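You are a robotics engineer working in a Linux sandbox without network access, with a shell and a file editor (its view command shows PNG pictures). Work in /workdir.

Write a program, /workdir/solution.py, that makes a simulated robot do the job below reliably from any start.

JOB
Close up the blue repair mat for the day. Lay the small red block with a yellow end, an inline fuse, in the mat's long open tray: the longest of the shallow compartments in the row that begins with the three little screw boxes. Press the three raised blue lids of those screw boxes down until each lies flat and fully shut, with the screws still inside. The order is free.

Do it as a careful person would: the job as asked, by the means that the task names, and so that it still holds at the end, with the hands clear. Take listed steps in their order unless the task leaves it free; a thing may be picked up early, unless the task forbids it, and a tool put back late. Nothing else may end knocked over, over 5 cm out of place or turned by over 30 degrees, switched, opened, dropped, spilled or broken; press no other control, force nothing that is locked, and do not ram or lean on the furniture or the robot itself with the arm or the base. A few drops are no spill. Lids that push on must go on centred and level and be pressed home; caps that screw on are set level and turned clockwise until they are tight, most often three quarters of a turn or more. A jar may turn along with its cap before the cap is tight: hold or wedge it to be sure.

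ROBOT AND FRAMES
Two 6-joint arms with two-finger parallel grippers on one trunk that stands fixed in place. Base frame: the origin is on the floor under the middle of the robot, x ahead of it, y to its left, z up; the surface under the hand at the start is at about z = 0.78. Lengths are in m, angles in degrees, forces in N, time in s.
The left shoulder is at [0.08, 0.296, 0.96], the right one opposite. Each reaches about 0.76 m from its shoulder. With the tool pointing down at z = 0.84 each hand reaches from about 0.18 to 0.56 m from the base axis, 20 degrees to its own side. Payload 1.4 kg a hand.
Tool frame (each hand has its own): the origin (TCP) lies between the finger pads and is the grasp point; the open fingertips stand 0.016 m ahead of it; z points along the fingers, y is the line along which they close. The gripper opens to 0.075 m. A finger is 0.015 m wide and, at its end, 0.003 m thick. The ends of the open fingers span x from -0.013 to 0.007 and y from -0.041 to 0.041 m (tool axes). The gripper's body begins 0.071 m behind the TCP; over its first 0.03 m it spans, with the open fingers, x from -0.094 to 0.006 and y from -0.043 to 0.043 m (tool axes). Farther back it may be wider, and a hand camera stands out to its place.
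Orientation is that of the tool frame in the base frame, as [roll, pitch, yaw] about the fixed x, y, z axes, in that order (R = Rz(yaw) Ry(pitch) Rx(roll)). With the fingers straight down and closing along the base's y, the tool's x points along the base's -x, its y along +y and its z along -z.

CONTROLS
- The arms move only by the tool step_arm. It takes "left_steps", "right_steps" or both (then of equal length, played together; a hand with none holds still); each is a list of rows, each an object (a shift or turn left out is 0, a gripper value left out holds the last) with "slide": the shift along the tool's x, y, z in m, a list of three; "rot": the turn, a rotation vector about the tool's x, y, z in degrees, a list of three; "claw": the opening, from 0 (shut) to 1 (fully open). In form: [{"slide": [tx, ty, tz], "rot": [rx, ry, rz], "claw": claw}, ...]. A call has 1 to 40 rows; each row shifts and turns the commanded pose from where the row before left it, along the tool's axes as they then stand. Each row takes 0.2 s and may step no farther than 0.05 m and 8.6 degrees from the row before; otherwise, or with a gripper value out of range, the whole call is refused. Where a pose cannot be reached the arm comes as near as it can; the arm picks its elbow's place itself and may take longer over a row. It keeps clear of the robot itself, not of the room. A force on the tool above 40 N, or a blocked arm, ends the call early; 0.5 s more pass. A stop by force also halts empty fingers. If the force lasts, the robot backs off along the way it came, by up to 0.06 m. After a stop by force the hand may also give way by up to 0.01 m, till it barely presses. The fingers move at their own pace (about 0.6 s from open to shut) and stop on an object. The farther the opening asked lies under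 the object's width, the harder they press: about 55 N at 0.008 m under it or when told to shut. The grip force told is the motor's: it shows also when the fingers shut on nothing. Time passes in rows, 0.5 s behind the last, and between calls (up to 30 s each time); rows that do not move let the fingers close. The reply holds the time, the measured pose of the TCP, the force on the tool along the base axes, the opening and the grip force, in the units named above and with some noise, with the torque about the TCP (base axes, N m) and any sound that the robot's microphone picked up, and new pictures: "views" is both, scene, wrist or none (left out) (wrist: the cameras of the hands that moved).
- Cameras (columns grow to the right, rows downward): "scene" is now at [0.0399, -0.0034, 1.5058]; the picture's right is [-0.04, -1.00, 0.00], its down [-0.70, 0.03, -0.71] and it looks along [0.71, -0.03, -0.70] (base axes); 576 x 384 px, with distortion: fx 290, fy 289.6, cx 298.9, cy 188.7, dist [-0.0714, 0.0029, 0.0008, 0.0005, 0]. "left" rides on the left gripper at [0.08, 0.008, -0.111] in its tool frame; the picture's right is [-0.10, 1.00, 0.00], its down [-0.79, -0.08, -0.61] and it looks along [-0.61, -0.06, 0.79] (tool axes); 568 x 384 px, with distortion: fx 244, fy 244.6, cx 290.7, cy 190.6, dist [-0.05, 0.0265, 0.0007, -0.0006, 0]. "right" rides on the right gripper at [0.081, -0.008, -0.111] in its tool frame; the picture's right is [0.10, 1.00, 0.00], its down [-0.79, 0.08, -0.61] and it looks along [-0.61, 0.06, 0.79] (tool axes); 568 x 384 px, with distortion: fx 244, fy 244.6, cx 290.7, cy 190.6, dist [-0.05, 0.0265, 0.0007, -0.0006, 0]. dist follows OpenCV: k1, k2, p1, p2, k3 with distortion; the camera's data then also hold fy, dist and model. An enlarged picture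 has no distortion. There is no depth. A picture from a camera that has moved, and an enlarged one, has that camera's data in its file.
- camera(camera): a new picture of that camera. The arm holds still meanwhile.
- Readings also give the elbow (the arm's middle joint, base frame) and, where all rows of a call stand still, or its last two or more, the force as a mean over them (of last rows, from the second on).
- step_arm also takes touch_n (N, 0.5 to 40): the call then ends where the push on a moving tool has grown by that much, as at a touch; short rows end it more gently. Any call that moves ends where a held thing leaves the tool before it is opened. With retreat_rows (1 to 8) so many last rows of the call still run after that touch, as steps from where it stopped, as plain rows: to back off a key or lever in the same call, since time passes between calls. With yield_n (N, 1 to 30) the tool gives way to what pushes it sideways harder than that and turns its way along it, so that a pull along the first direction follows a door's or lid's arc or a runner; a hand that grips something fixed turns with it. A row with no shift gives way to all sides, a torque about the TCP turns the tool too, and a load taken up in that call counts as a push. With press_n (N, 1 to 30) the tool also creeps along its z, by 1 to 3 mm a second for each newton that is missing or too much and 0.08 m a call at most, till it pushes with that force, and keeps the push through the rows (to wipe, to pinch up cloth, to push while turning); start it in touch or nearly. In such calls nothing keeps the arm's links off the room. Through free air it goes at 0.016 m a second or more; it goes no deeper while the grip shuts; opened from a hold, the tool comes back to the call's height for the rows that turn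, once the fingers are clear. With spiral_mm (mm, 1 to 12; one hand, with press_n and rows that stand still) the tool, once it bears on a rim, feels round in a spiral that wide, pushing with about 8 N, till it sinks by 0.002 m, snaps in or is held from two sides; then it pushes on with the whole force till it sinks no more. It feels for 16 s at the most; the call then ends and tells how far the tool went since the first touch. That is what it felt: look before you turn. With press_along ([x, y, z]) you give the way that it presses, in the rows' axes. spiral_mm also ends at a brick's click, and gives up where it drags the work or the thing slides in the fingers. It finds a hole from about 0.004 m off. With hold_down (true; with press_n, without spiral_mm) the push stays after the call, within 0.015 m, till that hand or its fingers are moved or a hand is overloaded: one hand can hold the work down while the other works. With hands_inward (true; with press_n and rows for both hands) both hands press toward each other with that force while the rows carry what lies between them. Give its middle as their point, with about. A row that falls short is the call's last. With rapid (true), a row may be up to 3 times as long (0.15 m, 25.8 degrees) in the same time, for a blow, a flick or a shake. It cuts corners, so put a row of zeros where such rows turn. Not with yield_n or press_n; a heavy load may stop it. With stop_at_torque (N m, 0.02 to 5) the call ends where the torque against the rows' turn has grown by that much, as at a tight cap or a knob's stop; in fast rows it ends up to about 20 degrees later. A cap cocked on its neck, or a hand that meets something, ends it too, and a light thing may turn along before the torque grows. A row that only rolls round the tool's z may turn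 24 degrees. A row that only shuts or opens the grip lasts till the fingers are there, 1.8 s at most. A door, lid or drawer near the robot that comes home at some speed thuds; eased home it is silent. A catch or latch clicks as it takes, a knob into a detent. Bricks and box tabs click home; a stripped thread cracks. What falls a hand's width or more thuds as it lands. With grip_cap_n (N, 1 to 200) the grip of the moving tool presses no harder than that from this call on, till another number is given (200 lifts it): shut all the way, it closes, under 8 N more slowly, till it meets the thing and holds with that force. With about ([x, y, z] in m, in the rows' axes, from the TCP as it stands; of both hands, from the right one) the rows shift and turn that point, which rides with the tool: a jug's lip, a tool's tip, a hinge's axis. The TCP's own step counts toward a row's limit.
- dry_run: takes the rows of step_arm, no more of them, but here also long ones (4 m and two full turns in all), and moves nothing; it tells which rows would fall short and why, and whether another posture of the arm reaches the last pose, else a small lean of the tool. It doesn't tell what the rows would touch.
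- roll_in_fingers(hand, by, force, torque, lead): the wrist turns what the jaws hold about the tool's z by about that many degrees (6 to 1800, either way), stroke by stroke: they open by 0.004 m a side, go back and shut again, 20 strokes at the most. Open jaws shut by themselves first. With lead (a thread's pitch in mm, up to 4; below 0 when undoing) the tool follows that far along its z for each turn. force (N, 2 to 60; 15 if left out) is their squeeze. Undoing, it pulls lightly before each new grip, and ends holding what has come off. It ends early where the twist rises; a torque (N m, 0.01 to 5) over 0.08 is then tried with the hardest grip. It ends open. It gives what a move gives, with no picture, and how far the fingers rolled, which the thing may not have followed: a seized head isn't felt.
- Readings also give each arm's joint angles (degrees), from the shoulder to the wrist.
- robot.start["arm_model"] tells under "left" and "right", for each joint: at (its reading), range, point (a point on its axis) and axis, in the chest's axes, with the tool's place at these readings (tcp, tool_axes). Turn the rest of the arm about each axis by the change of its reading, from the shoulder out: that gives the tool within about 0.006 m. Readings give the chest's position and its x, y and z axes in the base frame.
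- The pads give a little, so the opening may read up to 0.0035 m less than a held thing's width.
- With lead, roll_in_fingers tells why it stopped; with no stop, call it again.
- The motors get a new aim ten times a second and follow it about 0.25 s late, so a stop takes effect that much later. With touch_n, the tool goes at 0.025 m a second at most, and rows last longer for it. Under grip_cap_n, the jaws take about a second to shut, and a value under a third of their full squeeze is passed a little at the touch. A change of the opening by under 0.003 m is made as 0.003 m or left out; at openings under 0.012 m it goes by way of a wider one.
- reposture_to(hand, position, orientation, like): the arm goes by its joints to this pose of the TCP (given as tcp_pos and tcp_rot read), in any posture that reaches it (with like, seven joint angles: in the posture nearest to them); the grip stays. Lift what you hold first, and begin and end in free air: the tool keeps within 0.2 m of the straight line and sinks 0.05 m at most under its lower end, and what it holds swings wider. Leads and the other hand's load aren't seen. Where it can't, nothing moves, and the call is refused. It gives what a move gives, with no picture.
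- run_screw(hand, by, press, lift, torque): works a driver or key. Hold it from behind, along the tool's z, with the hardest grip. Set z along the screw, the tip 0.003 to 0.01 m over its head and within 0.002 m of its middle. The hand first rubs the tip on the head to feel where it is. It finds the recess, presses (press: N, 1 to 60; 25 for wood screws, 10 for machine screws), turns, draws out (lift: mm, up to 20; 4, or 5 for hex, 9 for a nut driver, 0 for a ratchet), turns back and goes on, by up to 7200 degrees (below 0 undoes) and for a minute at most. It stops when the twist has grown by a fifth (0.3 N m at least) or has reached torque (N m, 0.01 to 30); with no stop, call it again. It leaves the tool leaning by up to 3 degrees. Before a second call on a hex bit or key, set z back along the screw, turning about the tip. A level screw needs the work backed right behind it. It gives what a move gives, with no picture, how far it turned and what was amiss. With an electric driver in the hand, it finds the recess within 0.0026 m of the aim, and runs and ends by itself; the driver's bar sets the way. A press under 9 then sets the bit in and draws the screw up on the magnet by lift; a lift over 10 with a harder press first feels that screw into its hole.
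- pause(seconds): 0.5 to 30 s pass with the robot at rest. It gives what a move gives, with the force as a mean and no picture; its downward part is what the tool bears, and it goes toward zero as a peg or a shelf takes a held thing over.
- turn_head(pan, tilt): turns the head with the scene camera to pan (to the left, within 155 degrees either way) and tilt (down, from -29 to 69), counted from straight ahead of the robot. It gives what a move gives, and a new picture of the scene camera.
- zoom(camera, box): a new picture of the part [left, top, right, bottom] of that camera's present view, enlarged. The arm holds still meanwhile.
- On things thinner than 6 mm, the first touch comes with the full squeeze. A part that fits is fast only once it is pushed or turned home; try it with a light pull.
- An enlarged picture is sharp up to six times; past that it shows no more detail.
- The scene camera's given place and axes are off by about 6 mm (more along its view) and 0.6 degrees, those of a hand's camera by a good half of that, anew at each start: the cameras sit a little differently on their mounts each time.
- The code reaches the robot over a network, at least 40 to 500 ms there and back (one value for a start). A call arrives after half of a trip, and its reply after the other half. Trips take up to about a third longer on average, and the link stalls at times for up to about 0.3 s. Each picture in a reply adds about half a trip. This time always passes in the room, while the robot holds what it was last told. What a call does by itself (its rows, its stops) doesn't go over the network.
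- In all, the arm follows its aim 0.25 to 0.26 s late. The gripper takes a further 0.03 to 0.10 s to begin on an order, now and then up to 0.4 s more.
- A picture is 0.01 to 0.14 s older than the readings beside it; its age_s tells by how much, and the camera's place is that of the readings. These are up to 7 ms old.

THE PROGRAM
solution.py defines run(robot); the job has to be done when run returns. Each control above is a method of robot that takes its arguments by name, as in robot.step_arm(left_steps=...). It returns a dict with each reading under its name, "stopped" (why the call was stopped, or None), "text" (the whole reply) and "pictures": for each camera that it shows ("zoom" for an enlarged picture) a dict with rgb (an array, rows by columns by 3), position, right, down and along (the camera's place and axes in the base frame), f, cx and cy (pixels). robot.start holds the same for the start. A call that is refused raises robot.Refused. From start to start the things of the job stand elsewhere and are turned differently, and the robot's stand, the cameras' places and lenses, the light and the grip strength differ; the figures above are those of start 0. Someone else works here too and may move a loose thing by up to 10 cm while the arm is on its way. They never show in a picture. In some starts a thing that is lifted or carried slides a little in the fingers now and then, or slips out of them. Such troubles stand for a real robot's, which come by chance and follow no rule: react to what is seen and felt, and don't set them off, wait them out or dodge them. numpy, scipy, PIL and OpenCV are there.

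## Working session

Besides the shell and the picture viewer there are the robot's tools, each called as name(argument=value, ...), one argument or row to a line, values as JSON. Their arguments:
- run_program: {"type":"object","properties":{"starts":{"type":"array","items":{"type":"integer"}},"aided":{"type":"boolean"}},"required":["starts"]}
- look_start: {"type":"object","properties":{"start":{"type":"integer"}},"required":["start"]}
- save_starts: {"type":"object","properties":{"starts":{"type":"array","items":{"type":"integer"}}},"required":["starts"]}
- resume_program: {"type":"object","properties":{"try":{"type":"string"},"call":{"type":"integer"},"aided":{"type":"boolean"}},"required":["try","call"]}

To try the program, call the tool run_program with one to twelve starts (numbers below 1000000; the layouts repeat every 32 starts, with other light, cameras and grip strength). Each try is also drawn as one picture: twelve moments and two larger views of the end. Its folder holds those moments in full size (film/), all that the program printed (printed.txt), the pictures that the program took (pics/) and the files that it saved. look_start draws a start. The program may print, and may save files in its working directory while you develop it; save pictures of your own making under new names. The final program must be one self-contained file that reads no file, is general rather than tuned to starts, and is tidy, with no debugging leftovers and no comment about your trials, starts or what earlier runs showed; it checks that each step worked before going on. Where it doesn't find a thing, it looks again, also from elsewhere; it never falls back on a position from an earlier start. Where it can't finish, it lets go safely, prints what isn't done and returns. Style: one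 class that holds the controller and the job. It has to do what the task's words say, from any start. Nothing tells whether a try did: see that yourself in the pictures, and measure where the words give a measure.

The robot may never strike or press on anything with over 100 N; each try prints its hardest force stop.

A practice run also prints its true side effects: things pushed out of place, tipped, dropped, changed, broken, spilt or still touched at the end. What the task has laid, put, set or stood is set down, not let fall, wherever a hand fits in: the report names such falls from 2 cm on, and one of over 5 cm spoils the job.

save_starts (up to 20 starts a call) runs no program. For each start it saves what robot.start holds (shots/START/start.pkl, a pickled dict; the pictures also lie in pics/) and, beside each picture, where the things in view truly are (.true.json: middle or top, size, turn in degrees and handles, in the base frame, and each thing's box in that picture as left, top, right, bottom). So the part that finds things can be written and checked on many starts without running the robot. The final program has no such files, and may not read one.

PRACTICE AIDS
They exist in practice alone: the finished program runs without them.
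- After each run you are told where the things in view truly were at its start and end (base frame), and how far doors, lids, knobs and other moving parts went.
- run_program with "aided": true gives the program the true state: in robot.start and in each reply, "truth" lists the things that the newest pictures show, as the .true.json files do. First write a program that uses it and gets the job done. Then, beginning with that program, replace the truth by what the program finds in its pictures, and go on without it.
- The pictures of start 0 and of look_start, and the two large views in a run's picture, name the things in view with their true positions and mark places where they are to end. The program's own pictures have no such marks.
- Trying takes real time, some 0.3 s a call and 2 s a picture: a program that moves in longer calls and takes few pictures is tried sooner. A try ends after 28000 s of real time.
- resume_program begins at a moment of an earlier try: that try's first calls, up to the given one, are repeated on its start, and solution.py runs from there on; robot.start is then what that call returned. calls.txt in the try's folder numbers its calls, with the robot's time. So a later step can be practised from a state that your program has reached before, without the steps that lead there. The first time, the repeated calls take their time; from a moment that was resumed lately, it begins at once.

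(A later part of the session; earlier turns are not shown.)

View /workdir/v/a.png

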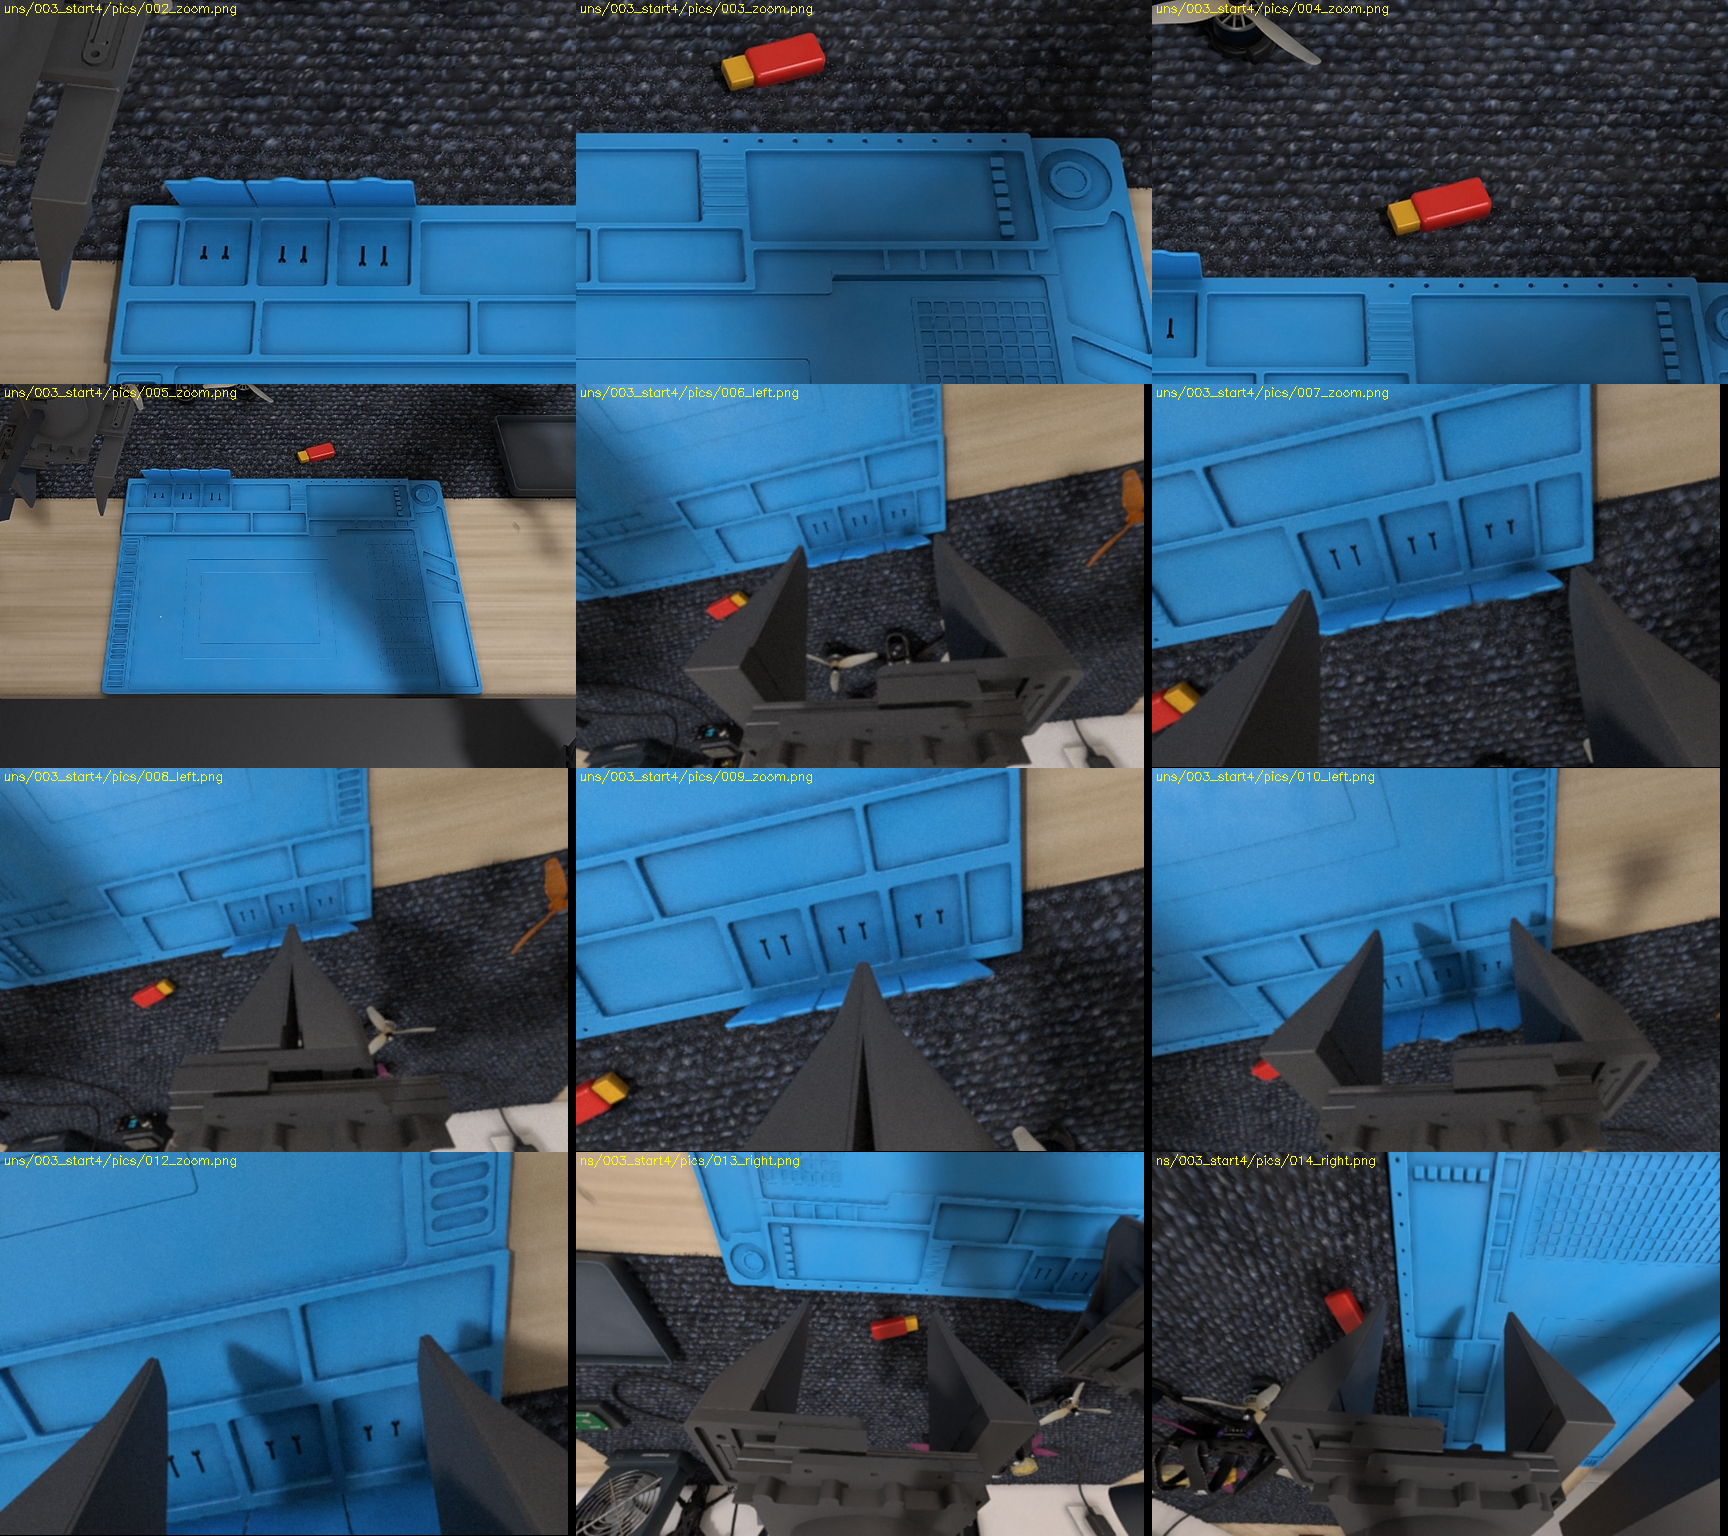

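```bash
cd /workdir; cat > kin.py <<'E'
import numpy as np, pickle, json
from scipy.spatial.transform import Rotation as Rot
def rotv(v): return Rot.from_rotvec(v).as_matrix()
def axrot(a,t):
    K=np.array([[0,-a[2],a[1]],[a[2],0,-a[0]],[-a[1],a[0],0]]); return np.eye(3)+np.sin(t)*K+(1-np.cos(t))*K@K
class Arm:
    def __init__(s,st,h):
        m=st['arm_model'][h]; idx=[0,1,3,4,5,6]
        s.at=np.radians(np.array(m['at'])[idx]); s.rng=np.radians(np.array(m['range'])[idx])
        c=np.array(st['chest position']); s.pt=np.array(m['point'])[idx]+c; s.ax=np.array(m['axis'])[idx]; s.ax/=np.linalg.norm(s.ax,axis=1)[:,None]
        s.tcp=np.array(m['tcp'])+c; s.R=np.array(m['tool_axes']).T
    def fk(s,q):
        R=np.eye(3);t=np.zeros(3);A=[];P=[]
        for a,p,d in zip(s.ax,s.pt,q-s.at):
            A.append(R@a);P.append(R@p+t)
            Q=axrot(a,d); t=t+R@(p-Q@p); R=R@Q
        p=R@s.tcp+t;A=np.array(A);P=np.array(P)
        return p,R@s.R,np.vstack([np.cross(A,p-P).T,A.T])
    def ik(s,p,R,q=None):
        q=s.at.copy() if q is None else q.copy()
        for i in range(60):
            pp,RR,J=s.fk(q); e=np.r_[p-pp,Rot.from_matrix(R@RR.T).as_rotvec()]
            w=np.array([1,1,1,.2,.2,.2]); e=e*w; J=J*w[:,None]
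            if np.linalg.norm(e)<2e-4: return q
            d=np.linalg.solve(J.T@J+1e-5*np.eye(6),J.T@e); d*=min(1,0.4/np.abs(d).max())
            q=np.clip(q+d,s.rng[:,0],s.rng[:,1])
        return None
def tool(yaw,pitch=0,roll=0):
    return Rot.from_euler('ZYX',[yaw,-pitch,roll],degrees=True).as_matrix()@np.diag([-1.,1,-1])
def truth(s):
    T={}
    for c in ['scene','left','right']:
        for t in json.load(open(f'shots/{s}/pics/000_{c}.true.json'))['things']: T[t['name']]=t
    return T
if __name__=='__main__':
    for s in range(32):
        st=pickle.load(open(f'shots/{s}/start.pkl','rb')); T=truth(s); f=T['inline fuse']
        out=[]
        for h in ['right','left']:
            A=Arm(st,h)
            for mode in (0,90):
                best=None
                for pitch in sorted(range(-50,51,5),key=abs):
                    for fl in (0,180):
                        yaw=(f['yaw']+mode+fl+180)%360-180
                        R=tool(yaw,pitch); p=np.array(f['centre']); p[2]=0.783; p=p-0.016*R[:,2]
                        q0=A.at.copy(); az=np.arctan2(p[1]-A.pt[0][1],p[0]-0.06); sg=1 if h=='right' else -1
                        q0[0]=sg*az; q0[5]=np.clip(sg*((az-np.radians(yaw)+np.pi)%(2*np.pi)-np.pi),-2,2)
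                        q=A.ik(p,R,q0)
                        if q is not None and q[2]>np.radians(24): best=(pitch,int(yaw),int(np.degrees(q[2])),int(np.degrees(q[5]))); break
                    if best: break
                out.append(f'{h[0]}{mode}:{best}')
        print(s,f['centre'][:2],f['yaw'],*out)
    A=Arm(st,'right')
    for e in range(2,40,4):
        q=A.at.copy(); q[2]=np.radians(e); R=np.eye(3)
        w=axrot(A.ax[2],q[2]-A.at[2])@(A.pt[3]-A.pt[2])+A.pt[2]-A.pt[1]; print(e,np.linalg.norm(w))
E
python3 kin.py
```

```text
0 [0.567, 0.047] 144.0 r0:None r90:(35, 54, 47, -18) l0:(20, -36, 35, -9) l90:None
1 [0.536, -0.221] 102.0 r0:(0, 102, 62, -87) r90:(0, 12, 27, -2) l0:None l90:None
2 [0.597, -0.073] -39.0 r0:(-25, 141, 32, -108) r90:(25, 51, 33, -27) l0:(40, -39, 37, -3) l90:None
3 [0.571, -0.211] 90.0 r0:(0, -90, 42, 95) r90:(10, 0, 38, 9) l0:None l90:None
4 [0.53, -0.099] 107.0 r0:(0, 107, 38, -79) r90:(10, 17, 45, 5) l0:(35, -73, 34, -31) l90:(-40, -163, 31, -114)
5 [0.602, -0.09] 80.0 r0:(-20, -100, 34, 112) r90:(25, -10, 33, 30) l0:None l90:(50, -10, 44, 20)
6 [0.606, -0.132] -30.0 r0:(25, -30, 29, 47) r90:(25, 60, 35, -42) l0:(50, -30, 30, 6) l90:None
7 [0.58, -0.236] -2.0 r0:(10, -2, 32, 8) r90:(0, -92, 37, 94) l0:None l90:None
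8 [0.509, -0.335] -95.0 r0:(0, -95, 77, 84) r90:(0, -5, 56, 0) l0:None l90:None
9 [0.582, -0.275] 76.0 r0:(0, -104, 44, 102) r90:(10, -14, 33, 16) l0:None l90:None
10 [0.616, -0.171] 15.0 r0:(20, 15, 31, -1) r90:None l0:None l90:None
11 [0.563, -0.16] 176.0 r0:(10, -4, 35, 18) r90:(0, -94, 46, 104) l0:None l90:None
12 [0.531, -0.011] -48.0 r0:None r90:(20, 42, 47, -10) l0:(20, -48, 36, -14) l90:None
13 [0.614, -0.173] -1.0 r0:(20, -1, 32, 13) r90:None l0:None l90:None
14 [0.629, -0.232] -23.0 r0:(25, -23, 42, 29) r90:(-15, -113, 30, 112) l0:None l90:None
15 [0.552, -0.079] 136.0 r0:(0, 136, 30, -107) r90:(15, 46, 38, -21) l0:(35, -44, 47, -5) l90:None
16 [0.57, 0.002] 67.0 r0:(30, 67, 37, -35) r90:(40, -23, 40, 53) l0:None l90:(25, -23, 34, 7)
17 [0.636, -0.182] 23.0 r0:(25, 23, 36, -11) r90:None l0:None l90:None
18 [0.591, -0.224] 27.0 r0:(15, 27, 42, -18) r90:(0, 117, 31, -104) l0:None l90:None
19 [0.634, -0.201] 134.0 r0:(-15, 134, 28, -117) r90:(25, 44, 28, -33) l0:None l90:None
20 [0.538, -0.204] -113.0 r0:(0, 67, 42, -51) r90:(0, -23, 30, 31) l0:None l90:None
21 [0.603, -0.133] -126.0 r0:(25, 54, 42, -36) r90:(25, -36, 24, 53) l0:None l90:(50, -36, 35, 1)
22 [0.579, -0.193] 114.0 r0:(0, 114, 33, -97) r90:(15, 24, 47, -12) l0:None l90:None
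23 [0.581, -0.103] 168.0 r0:(20, -12, 38, 32) r90:(-5, -102, 31, 117) l0:(45, -12, 37, 22) l90:None
24 [0.524, -0.163] 71.0 r0:(0, 71, 45, -50) r90:(0, -19, 36, 32) l0:None l90:(45, -19, 40, 22)
25 [0.56, -0.017] -74.0 r0:None r90:(25, 16, 47, 13) l0:(30, -74, 31, -41) l90:(35, 16, 38, 48)
26 [0.658, -0.012] 116.0 r0:None r90:(45, 26, 46, 0) l0:None l90:None
27 [0.639, -0.033] -123.0 r0:(40, 57, 31, -29) r90:None l0:None l90:(45, -33, 43, -2)
28 [0.518, -0.071] 113.0 r0:(0, 113, 39, -81) r90:(10, 23, 44, 3) l0:(30, -67, 46, -27) l90:(-30, -157, 31, -108)
29 [0.639, -0.148] 140.0 r0:(-25, 140, 35, -117) r90:(30, 50, 30, -34) l0:None l90:None
30 [0.559, -0.057] 138.0 r0:(-10, 138, 26, -104) r90:(20, 48, 43, -21) l0:(30, -42, 33, -6) l90:None
31 [0.615, -0.203] -121.0 r0:(25, 59, 37, -49) r90:(25, -31, 44, 40) l0:None l90:None
2 0.5135092792689245
6 0.515041907263048
10 0.515947362770847
14 0.516224540915649
18 0.5158731034748896
22 0.514893479285141
26 0.5132868637285765
30 0.5110552173017414
34 0.5082012632690486
38 0.5047284844050163
```

```bash
cd /workdir; cat > cam.py <<'E'
import numpy as np, cv2, json
def load(path):
    d=json.load(open(path+'.json')); d={k:(np.array(v) if isinstance(v,list) else v) for k,v in d.items()}
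    d['rgb']=cv2.imread(path+'.png')[:,:,::-1].copy(); return d
def proj(pic,P):
    d=np.array(P)-pic['position']; z=d@pic['along']; x=d@pic['right']/z; y=d@pic['down']/z
    k=pic.get('dist',[0]*5); r=x*x+y*y; s=1+k[0]*r+k[1]*r*r
    xd=x*s+2*k[2]*x*y+k[3]*(r+2*x*x); yd=y*s+k[2]*(r+2*y*y)+2*k[3]*x*y
    return np.stack([pic['cx']+pic['f']*xd, pic['cy']+pic.get('fy',pic['f'])*yd],-1)
def rect(pic,x0,x1,y0,y1,z,res):
    X,Y=np.meshgrid(np.arange(x1,x0,-res),np.arange(y1,y0,-res),indexing='ij')
    uv=proj(pic,np.stack([X,Y,np.full_like(X,z)],-1)).astype(np.float32)
    return cv2.remap(pic['rgb'],uv[...,0],uv[...,1],cv2.INTER_CUBIC)
E
python3 -c "
from cam import *
p='runs/003_start4/pics/'
ims=[rect(load(p+f'00{i}_zoom'),0.17,0.51,-0.30,0.20,0.789,0.0003) for i in (5,4,3,2)]
o=ims[0].copy()
for im in ims[1:]:
    m=cv2.erode((im.sum(2)>0).astype(np.uint8),np.ones((9,9)))>0; o[m]=im[m]
cv2.imwrite('v/a.png',o[:,:,::-1])
"; cat runs/003_start4/pics/00[12]_*.json
```

```text
{"position": [0.026, -0.0, 1.487], "right": [-0.0008, -1.0, 0.0], "down": [-0.848, 0.0007, -0.53], "along": [0.53, -0.0004, -0.848], "f": 274.1, "cx": 298.9, "cy": 188.7, "fy": 273.8, "dist": [-0.0714, 0.0029, 0.0008, 0.0005, 0], "model": "radial", "age_s": 0.044}{"position": [0.026, -0.0, 1.487], "right": [-0.0008, -1.0, 0.0], "down": [-0.848, 0.0007, -0.53], "along": [0.53, -0.0004, -0.848], "f": 1629.9, "cx": 467.3, "cy": 232.4, "age_s": 0.043}
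```

View /workdir/v/a.png

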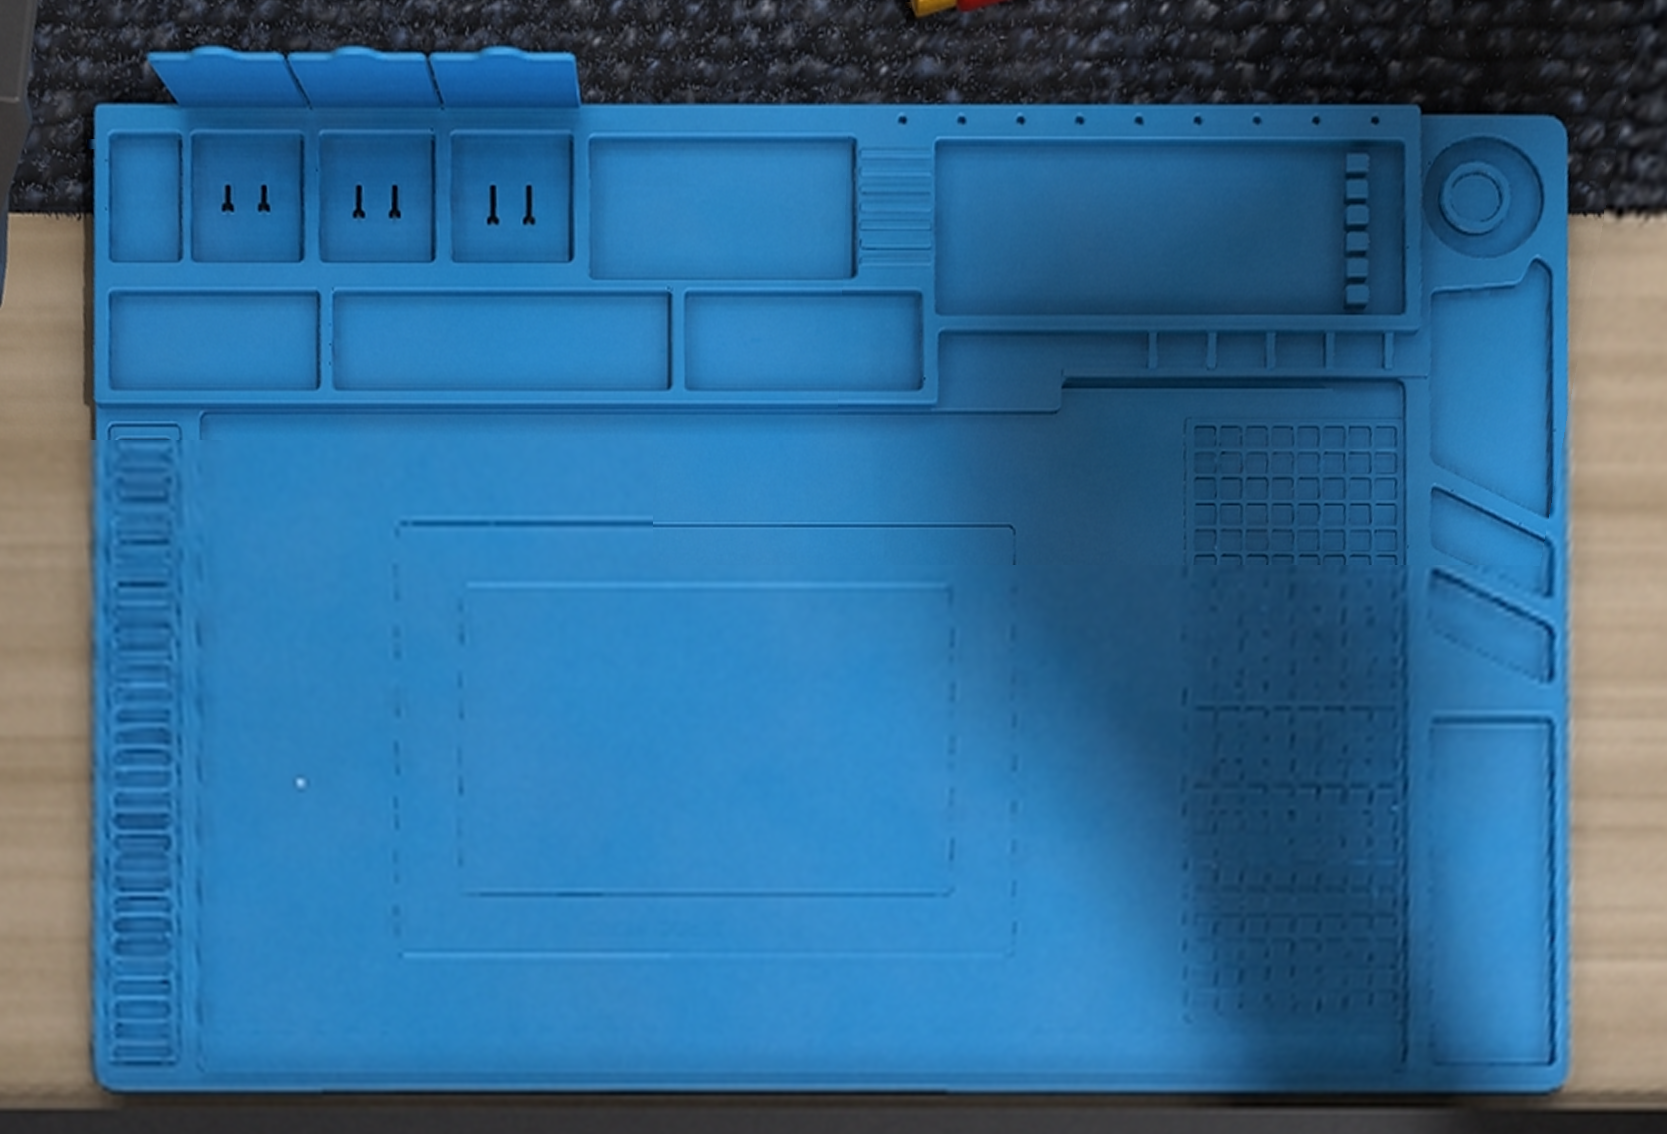

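```bash
cd /workdir; cat > calib.py <<'E'
from cam import *
from scipy.optimize import least_squares
from scipy.spatial.transform import Rotation as Rot
p='runs/003_start4/pics/'
pics={i:load(p+f'00{i}_zoom') for i in (5,4,3,2)}
def old(c,r): return np.array([0.51-r*0.0003,0.20-c*0.0003,0.789])
base=pics[5]
obs=[((95,104),(0.485,0.175,0.789)),((1567,115),(0.485,-0.275,0.785)),((93,1088),(0.185,0.175,0.785)),((1569,1088),(0.185,-0.275,0.785)),
((228,199),(0.458,0.134,0.785)),((264,199),(0.458,0.123,0.785)),((359,202),(0.457,0.094,0.785)),((395,202),(0.457,0.083,0.785)),((493,205),(0.456,0.053,0.785)),((529,205),(0.456,0.042,0.785))]
uv=np.array([proj(base,old(*a)) for a,b in obs]); P=np.array([b for a,b in obs])
def mod(pic,x):
    R=Rot.from_rotvec(x[3:]).as_matrix(); q=dict(pic); q['position']=pic['position']+x[:3]
    for k in ('right','down','along'): q[k]=R@pic[k]
    return q
r=least_squares(lambda x:np.r_[(proj(mod(base,x),P)-uv).ravel(),x[:3]/0.03,x[3:]/0.05],np.zeros(6)); print(r.x[:3],np.degrees(r.x[3:]),r.fun.round(2))
ims=[rect(mod(pics[i],r.x),0.385,0.495,-0.285,0.185,0.789,0.00025) for i in (5,4,3,2)]
o=ims[0].copy()
for im in ims[1:]:
    m=cv2.erode((im.sum(2)>0).astype(np.uint8),np.ones((9,9)))>0; o[m]=im[m]
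o=o[:,:,::-1].copy()
a=cv2.resize(o[:,:960],None,fx=2,fy=2,interpolation=cv2.INTER_CUBIC); b=cv2.resize(o[:,920:1880],None,fx=2,fy=2,interpolation=cv2.INTER_CUBIC)
cv2.imwrite('v/a.png',a);cv2.imwrite('v/b.png',b)
# a: ymat=0.235-c*0.000125 ; xmat=0.160-r*0.000125 ; b: ymat=0.005-c*0.000125
E
python3 calib.py
```

```text
[-0.00947645 -0.00054433  0.00505248] [ 0.02497418 -0.68959071  0.0428155 ] [-0.5  -0.21 -0.52 -0.51 -0.24  0.02  0.02  0.28  0.28  0.    0.26  0.
  0.2   0.06  0.18  0.06  0.18  0.11  0.16  0.12 -0.32 -0.02  0.17  0.01
 -0.24  0.01]
```

View /workdir/v/a.png

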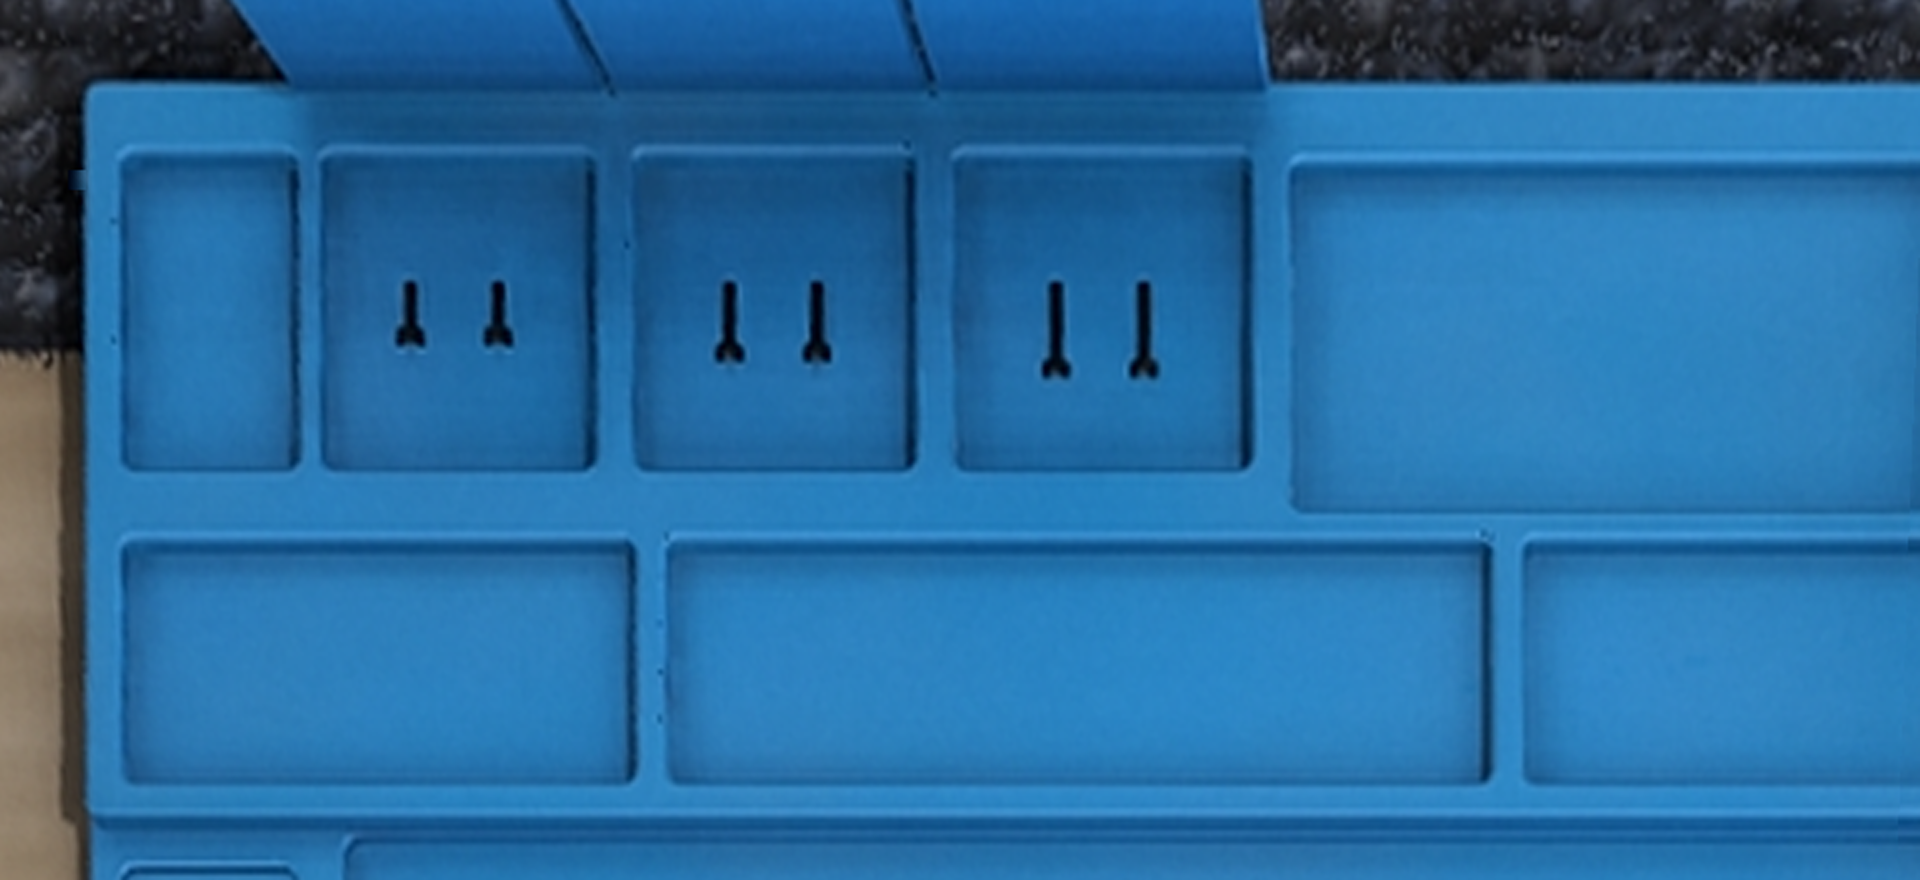

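View /workdir/v/b.png

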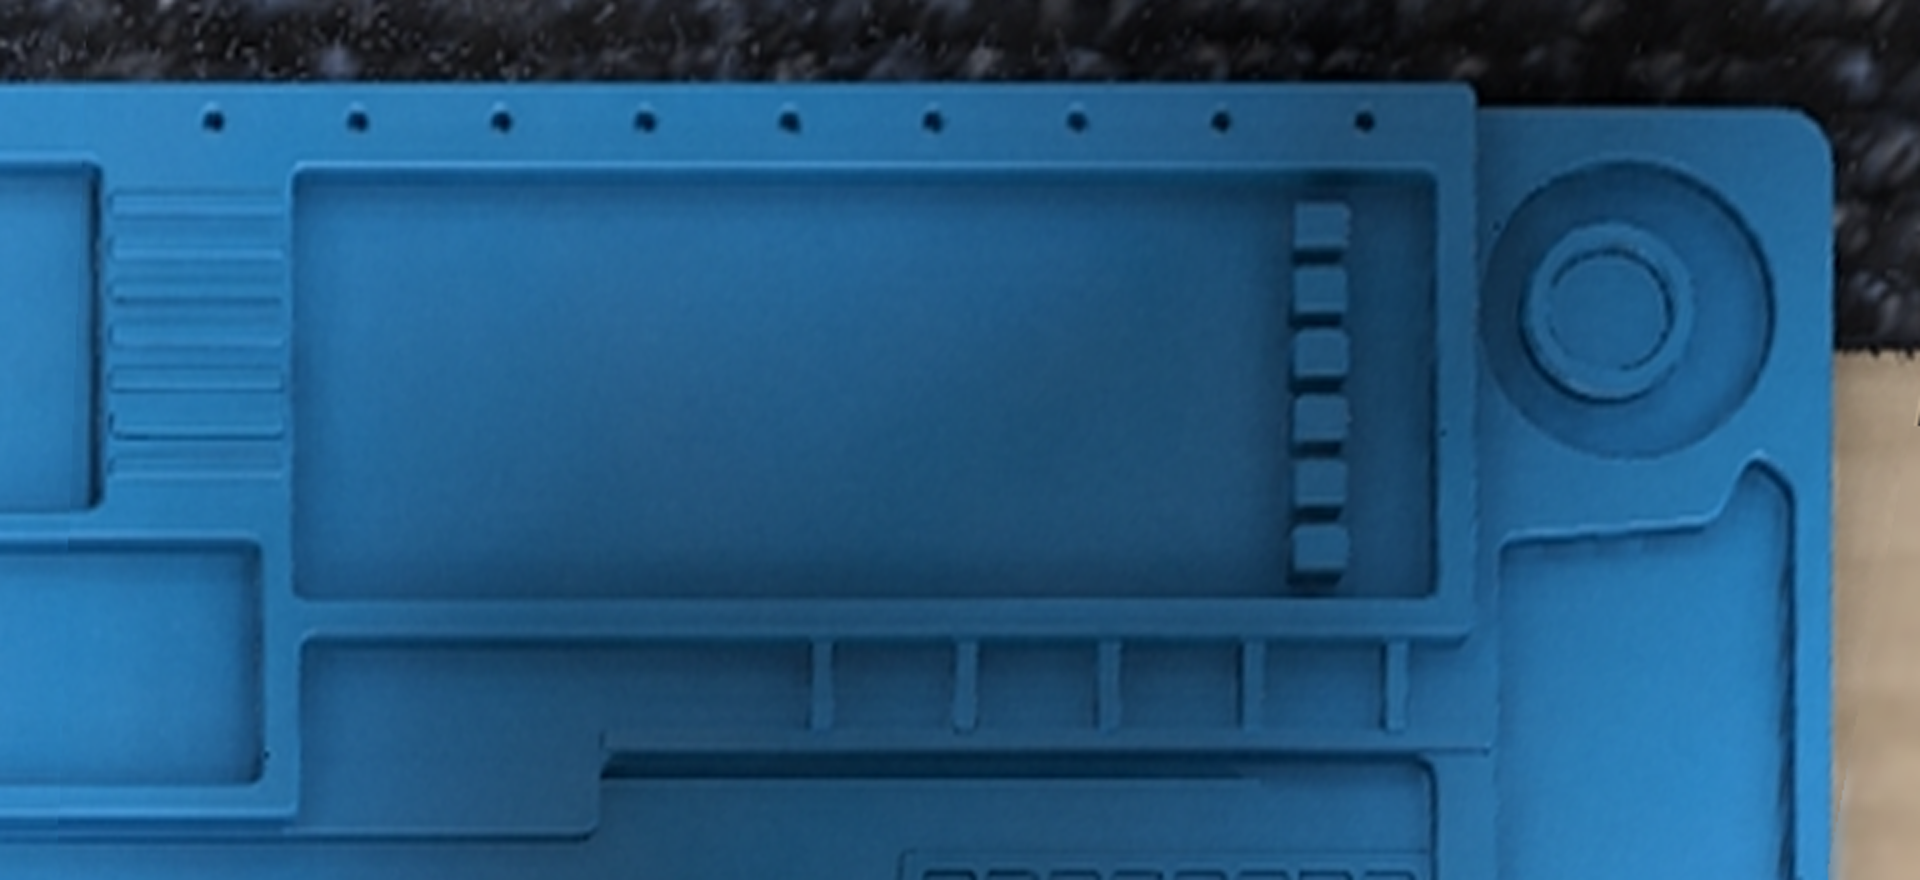

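```bash
cd /workdir; cat > exp1.py <<'E'
import numpy as np, cv2, pickle
from scipy.spatial.transform import Rotation as Rot
def pose(r,h): return np.array(r[h+'_tcp_pos']), Rot.from_euler('xyz',r[h+'_tcp_rot'],degrees=True).as_matrix()
def tool(yaw,pitch=0,roll=0):
    return Rot.from_euler('ZYX',[yaw,-pitch,roll],degrees=True).as_matrix()@np.diag([-1.,1,-1])
def run(robot):
    r=robot.start; log=[r]
    T={t['name']:t for t in r['truth']}
    cmd={h:pose(r,h) for h in ('left','right')}
    def go(h,p,R,claw=None,views='wrist',speed=0.03,**kw):
        nonlocal r
        p=np.array(p,float); p0,R0=cmd[h]
        rv=Rot.from_matrix(R0.T@R).as_rotvec()
        n=int(max(np.linalg.norm(p-p0)/speed,np.degrees(np.linalg.norm(rv))/7,0))+1
        rows=[];Rc=R0
        for i in range(n):
            rows.append(dict(slide=(Rc.T@(p-p0)/n).tolist(),rot=np.degrees(rv/n).tolist())); Rc=Rc@Rot.from_rotvec(rv/n).as_matrix()
            if claw is not None: rows[-1]['claw']=claw
        r=robot.step_arm(**{h+'_steps':rows},views=views,**kw); cmd[h]=(p,R)
        pm,Rm=pose(r,h); r['hand']=h; log.append(r)
        print(h,p.round(3),'err',((pm-p)*1000).round(1),np.degrees(Rot.from_matrix(Rm@R.T).as_rotvec()).round(1),'F',r[h+'_force'],r['stopped'])
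    go('left',[0.30,0.38,0.98],tool(0),views='none'); go('right',[0.28,-0.46,0.98],tool(0),views='none')
    r=robot.turn_head(pan=-6,tilt=56); log.append(r)
    T.update({t['name']:t for t in r['truth']})
    m=np.array(T['silicone repair mat']['centre']); m[2]=0.789
    print(robot.dry_run(right_steps=[dict(slide=[-0.4,0,0])]))
    for h,lst in [('left',[([0.10,0.14,0.13],0,0,1),([0.13,0.14,0.10],0,15,0),([0.16,0.178,0.09],0,20,0),([0.16,0.10,0.09],0,25,0),([0.09,0.10,0.08],0,15,0),([0.05,0.10,0.05],0,15,0),([0.11,0.0,0.10],-40,25,0.5),([0.11,-0.05,0.10],-80,25,0.5)]),
                  ('right',[([0.11,-0.09,0.12],0,0,1),([0.11,-0.09,0.06],0,15,0.8),([0.11,-0.09,0.10],60,20,0.3),([0.11,-0.09,0.06],90,25,0.3),([0.11,-0.09,0.05],90,0,0.3),([0.11,-0.09,0.03],90,0,0.3),([0.11,-0.09,0.10],0,0,0.3),([0.11,-0.09,0.06],-85,0,0.3),([0.19,-0.05,0.10],20,25,0.6)])]:
        for d,yaw,pitch,claw in lst:
            go(h,m+d+[0,0,0.01],tool(yaw,pitch),claw)
        go(h,[0.32,0.3 if h=='left' else -0.3,0.95],tool(0),views='none')
    p=np.array([0.32,-0.3,0.95])
    for d in [[0,0,0]]*2+[[0,0,-.003]]*5+[[0,0,.003]]*5+[[.003,0,0]]*5+[[-.003,0,0]]*5+[[0,.003,0]]*4+[[0,-.003,0]]*4:
        p=p+d; go('right',p,tool(0),views='none')
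    print('touch')
    p=m+[-0.02,-0.05,0.05]; go('right',p,tool(0),claw=0)
    for k in range(9):
        go('right',p+[0,0,-0.02-k*0.005],tool(0),claw=0,views='none')
    go('right',p,tool(0),claw=0,views='none')
    go('right',p+[0,0,-0.06],tool(0),claw=0,views='both',touch_n=5); print(r['text'])
    go('right',p+[0,0,-0.06],tool(0),claw=0,views='none')
    go('right',p,tool(0),claw=0,views='none')
    pickle.dump(log,open('log.pkl','wb'))
E
cp exp1.py solution.py
```

```text
(no output)
```

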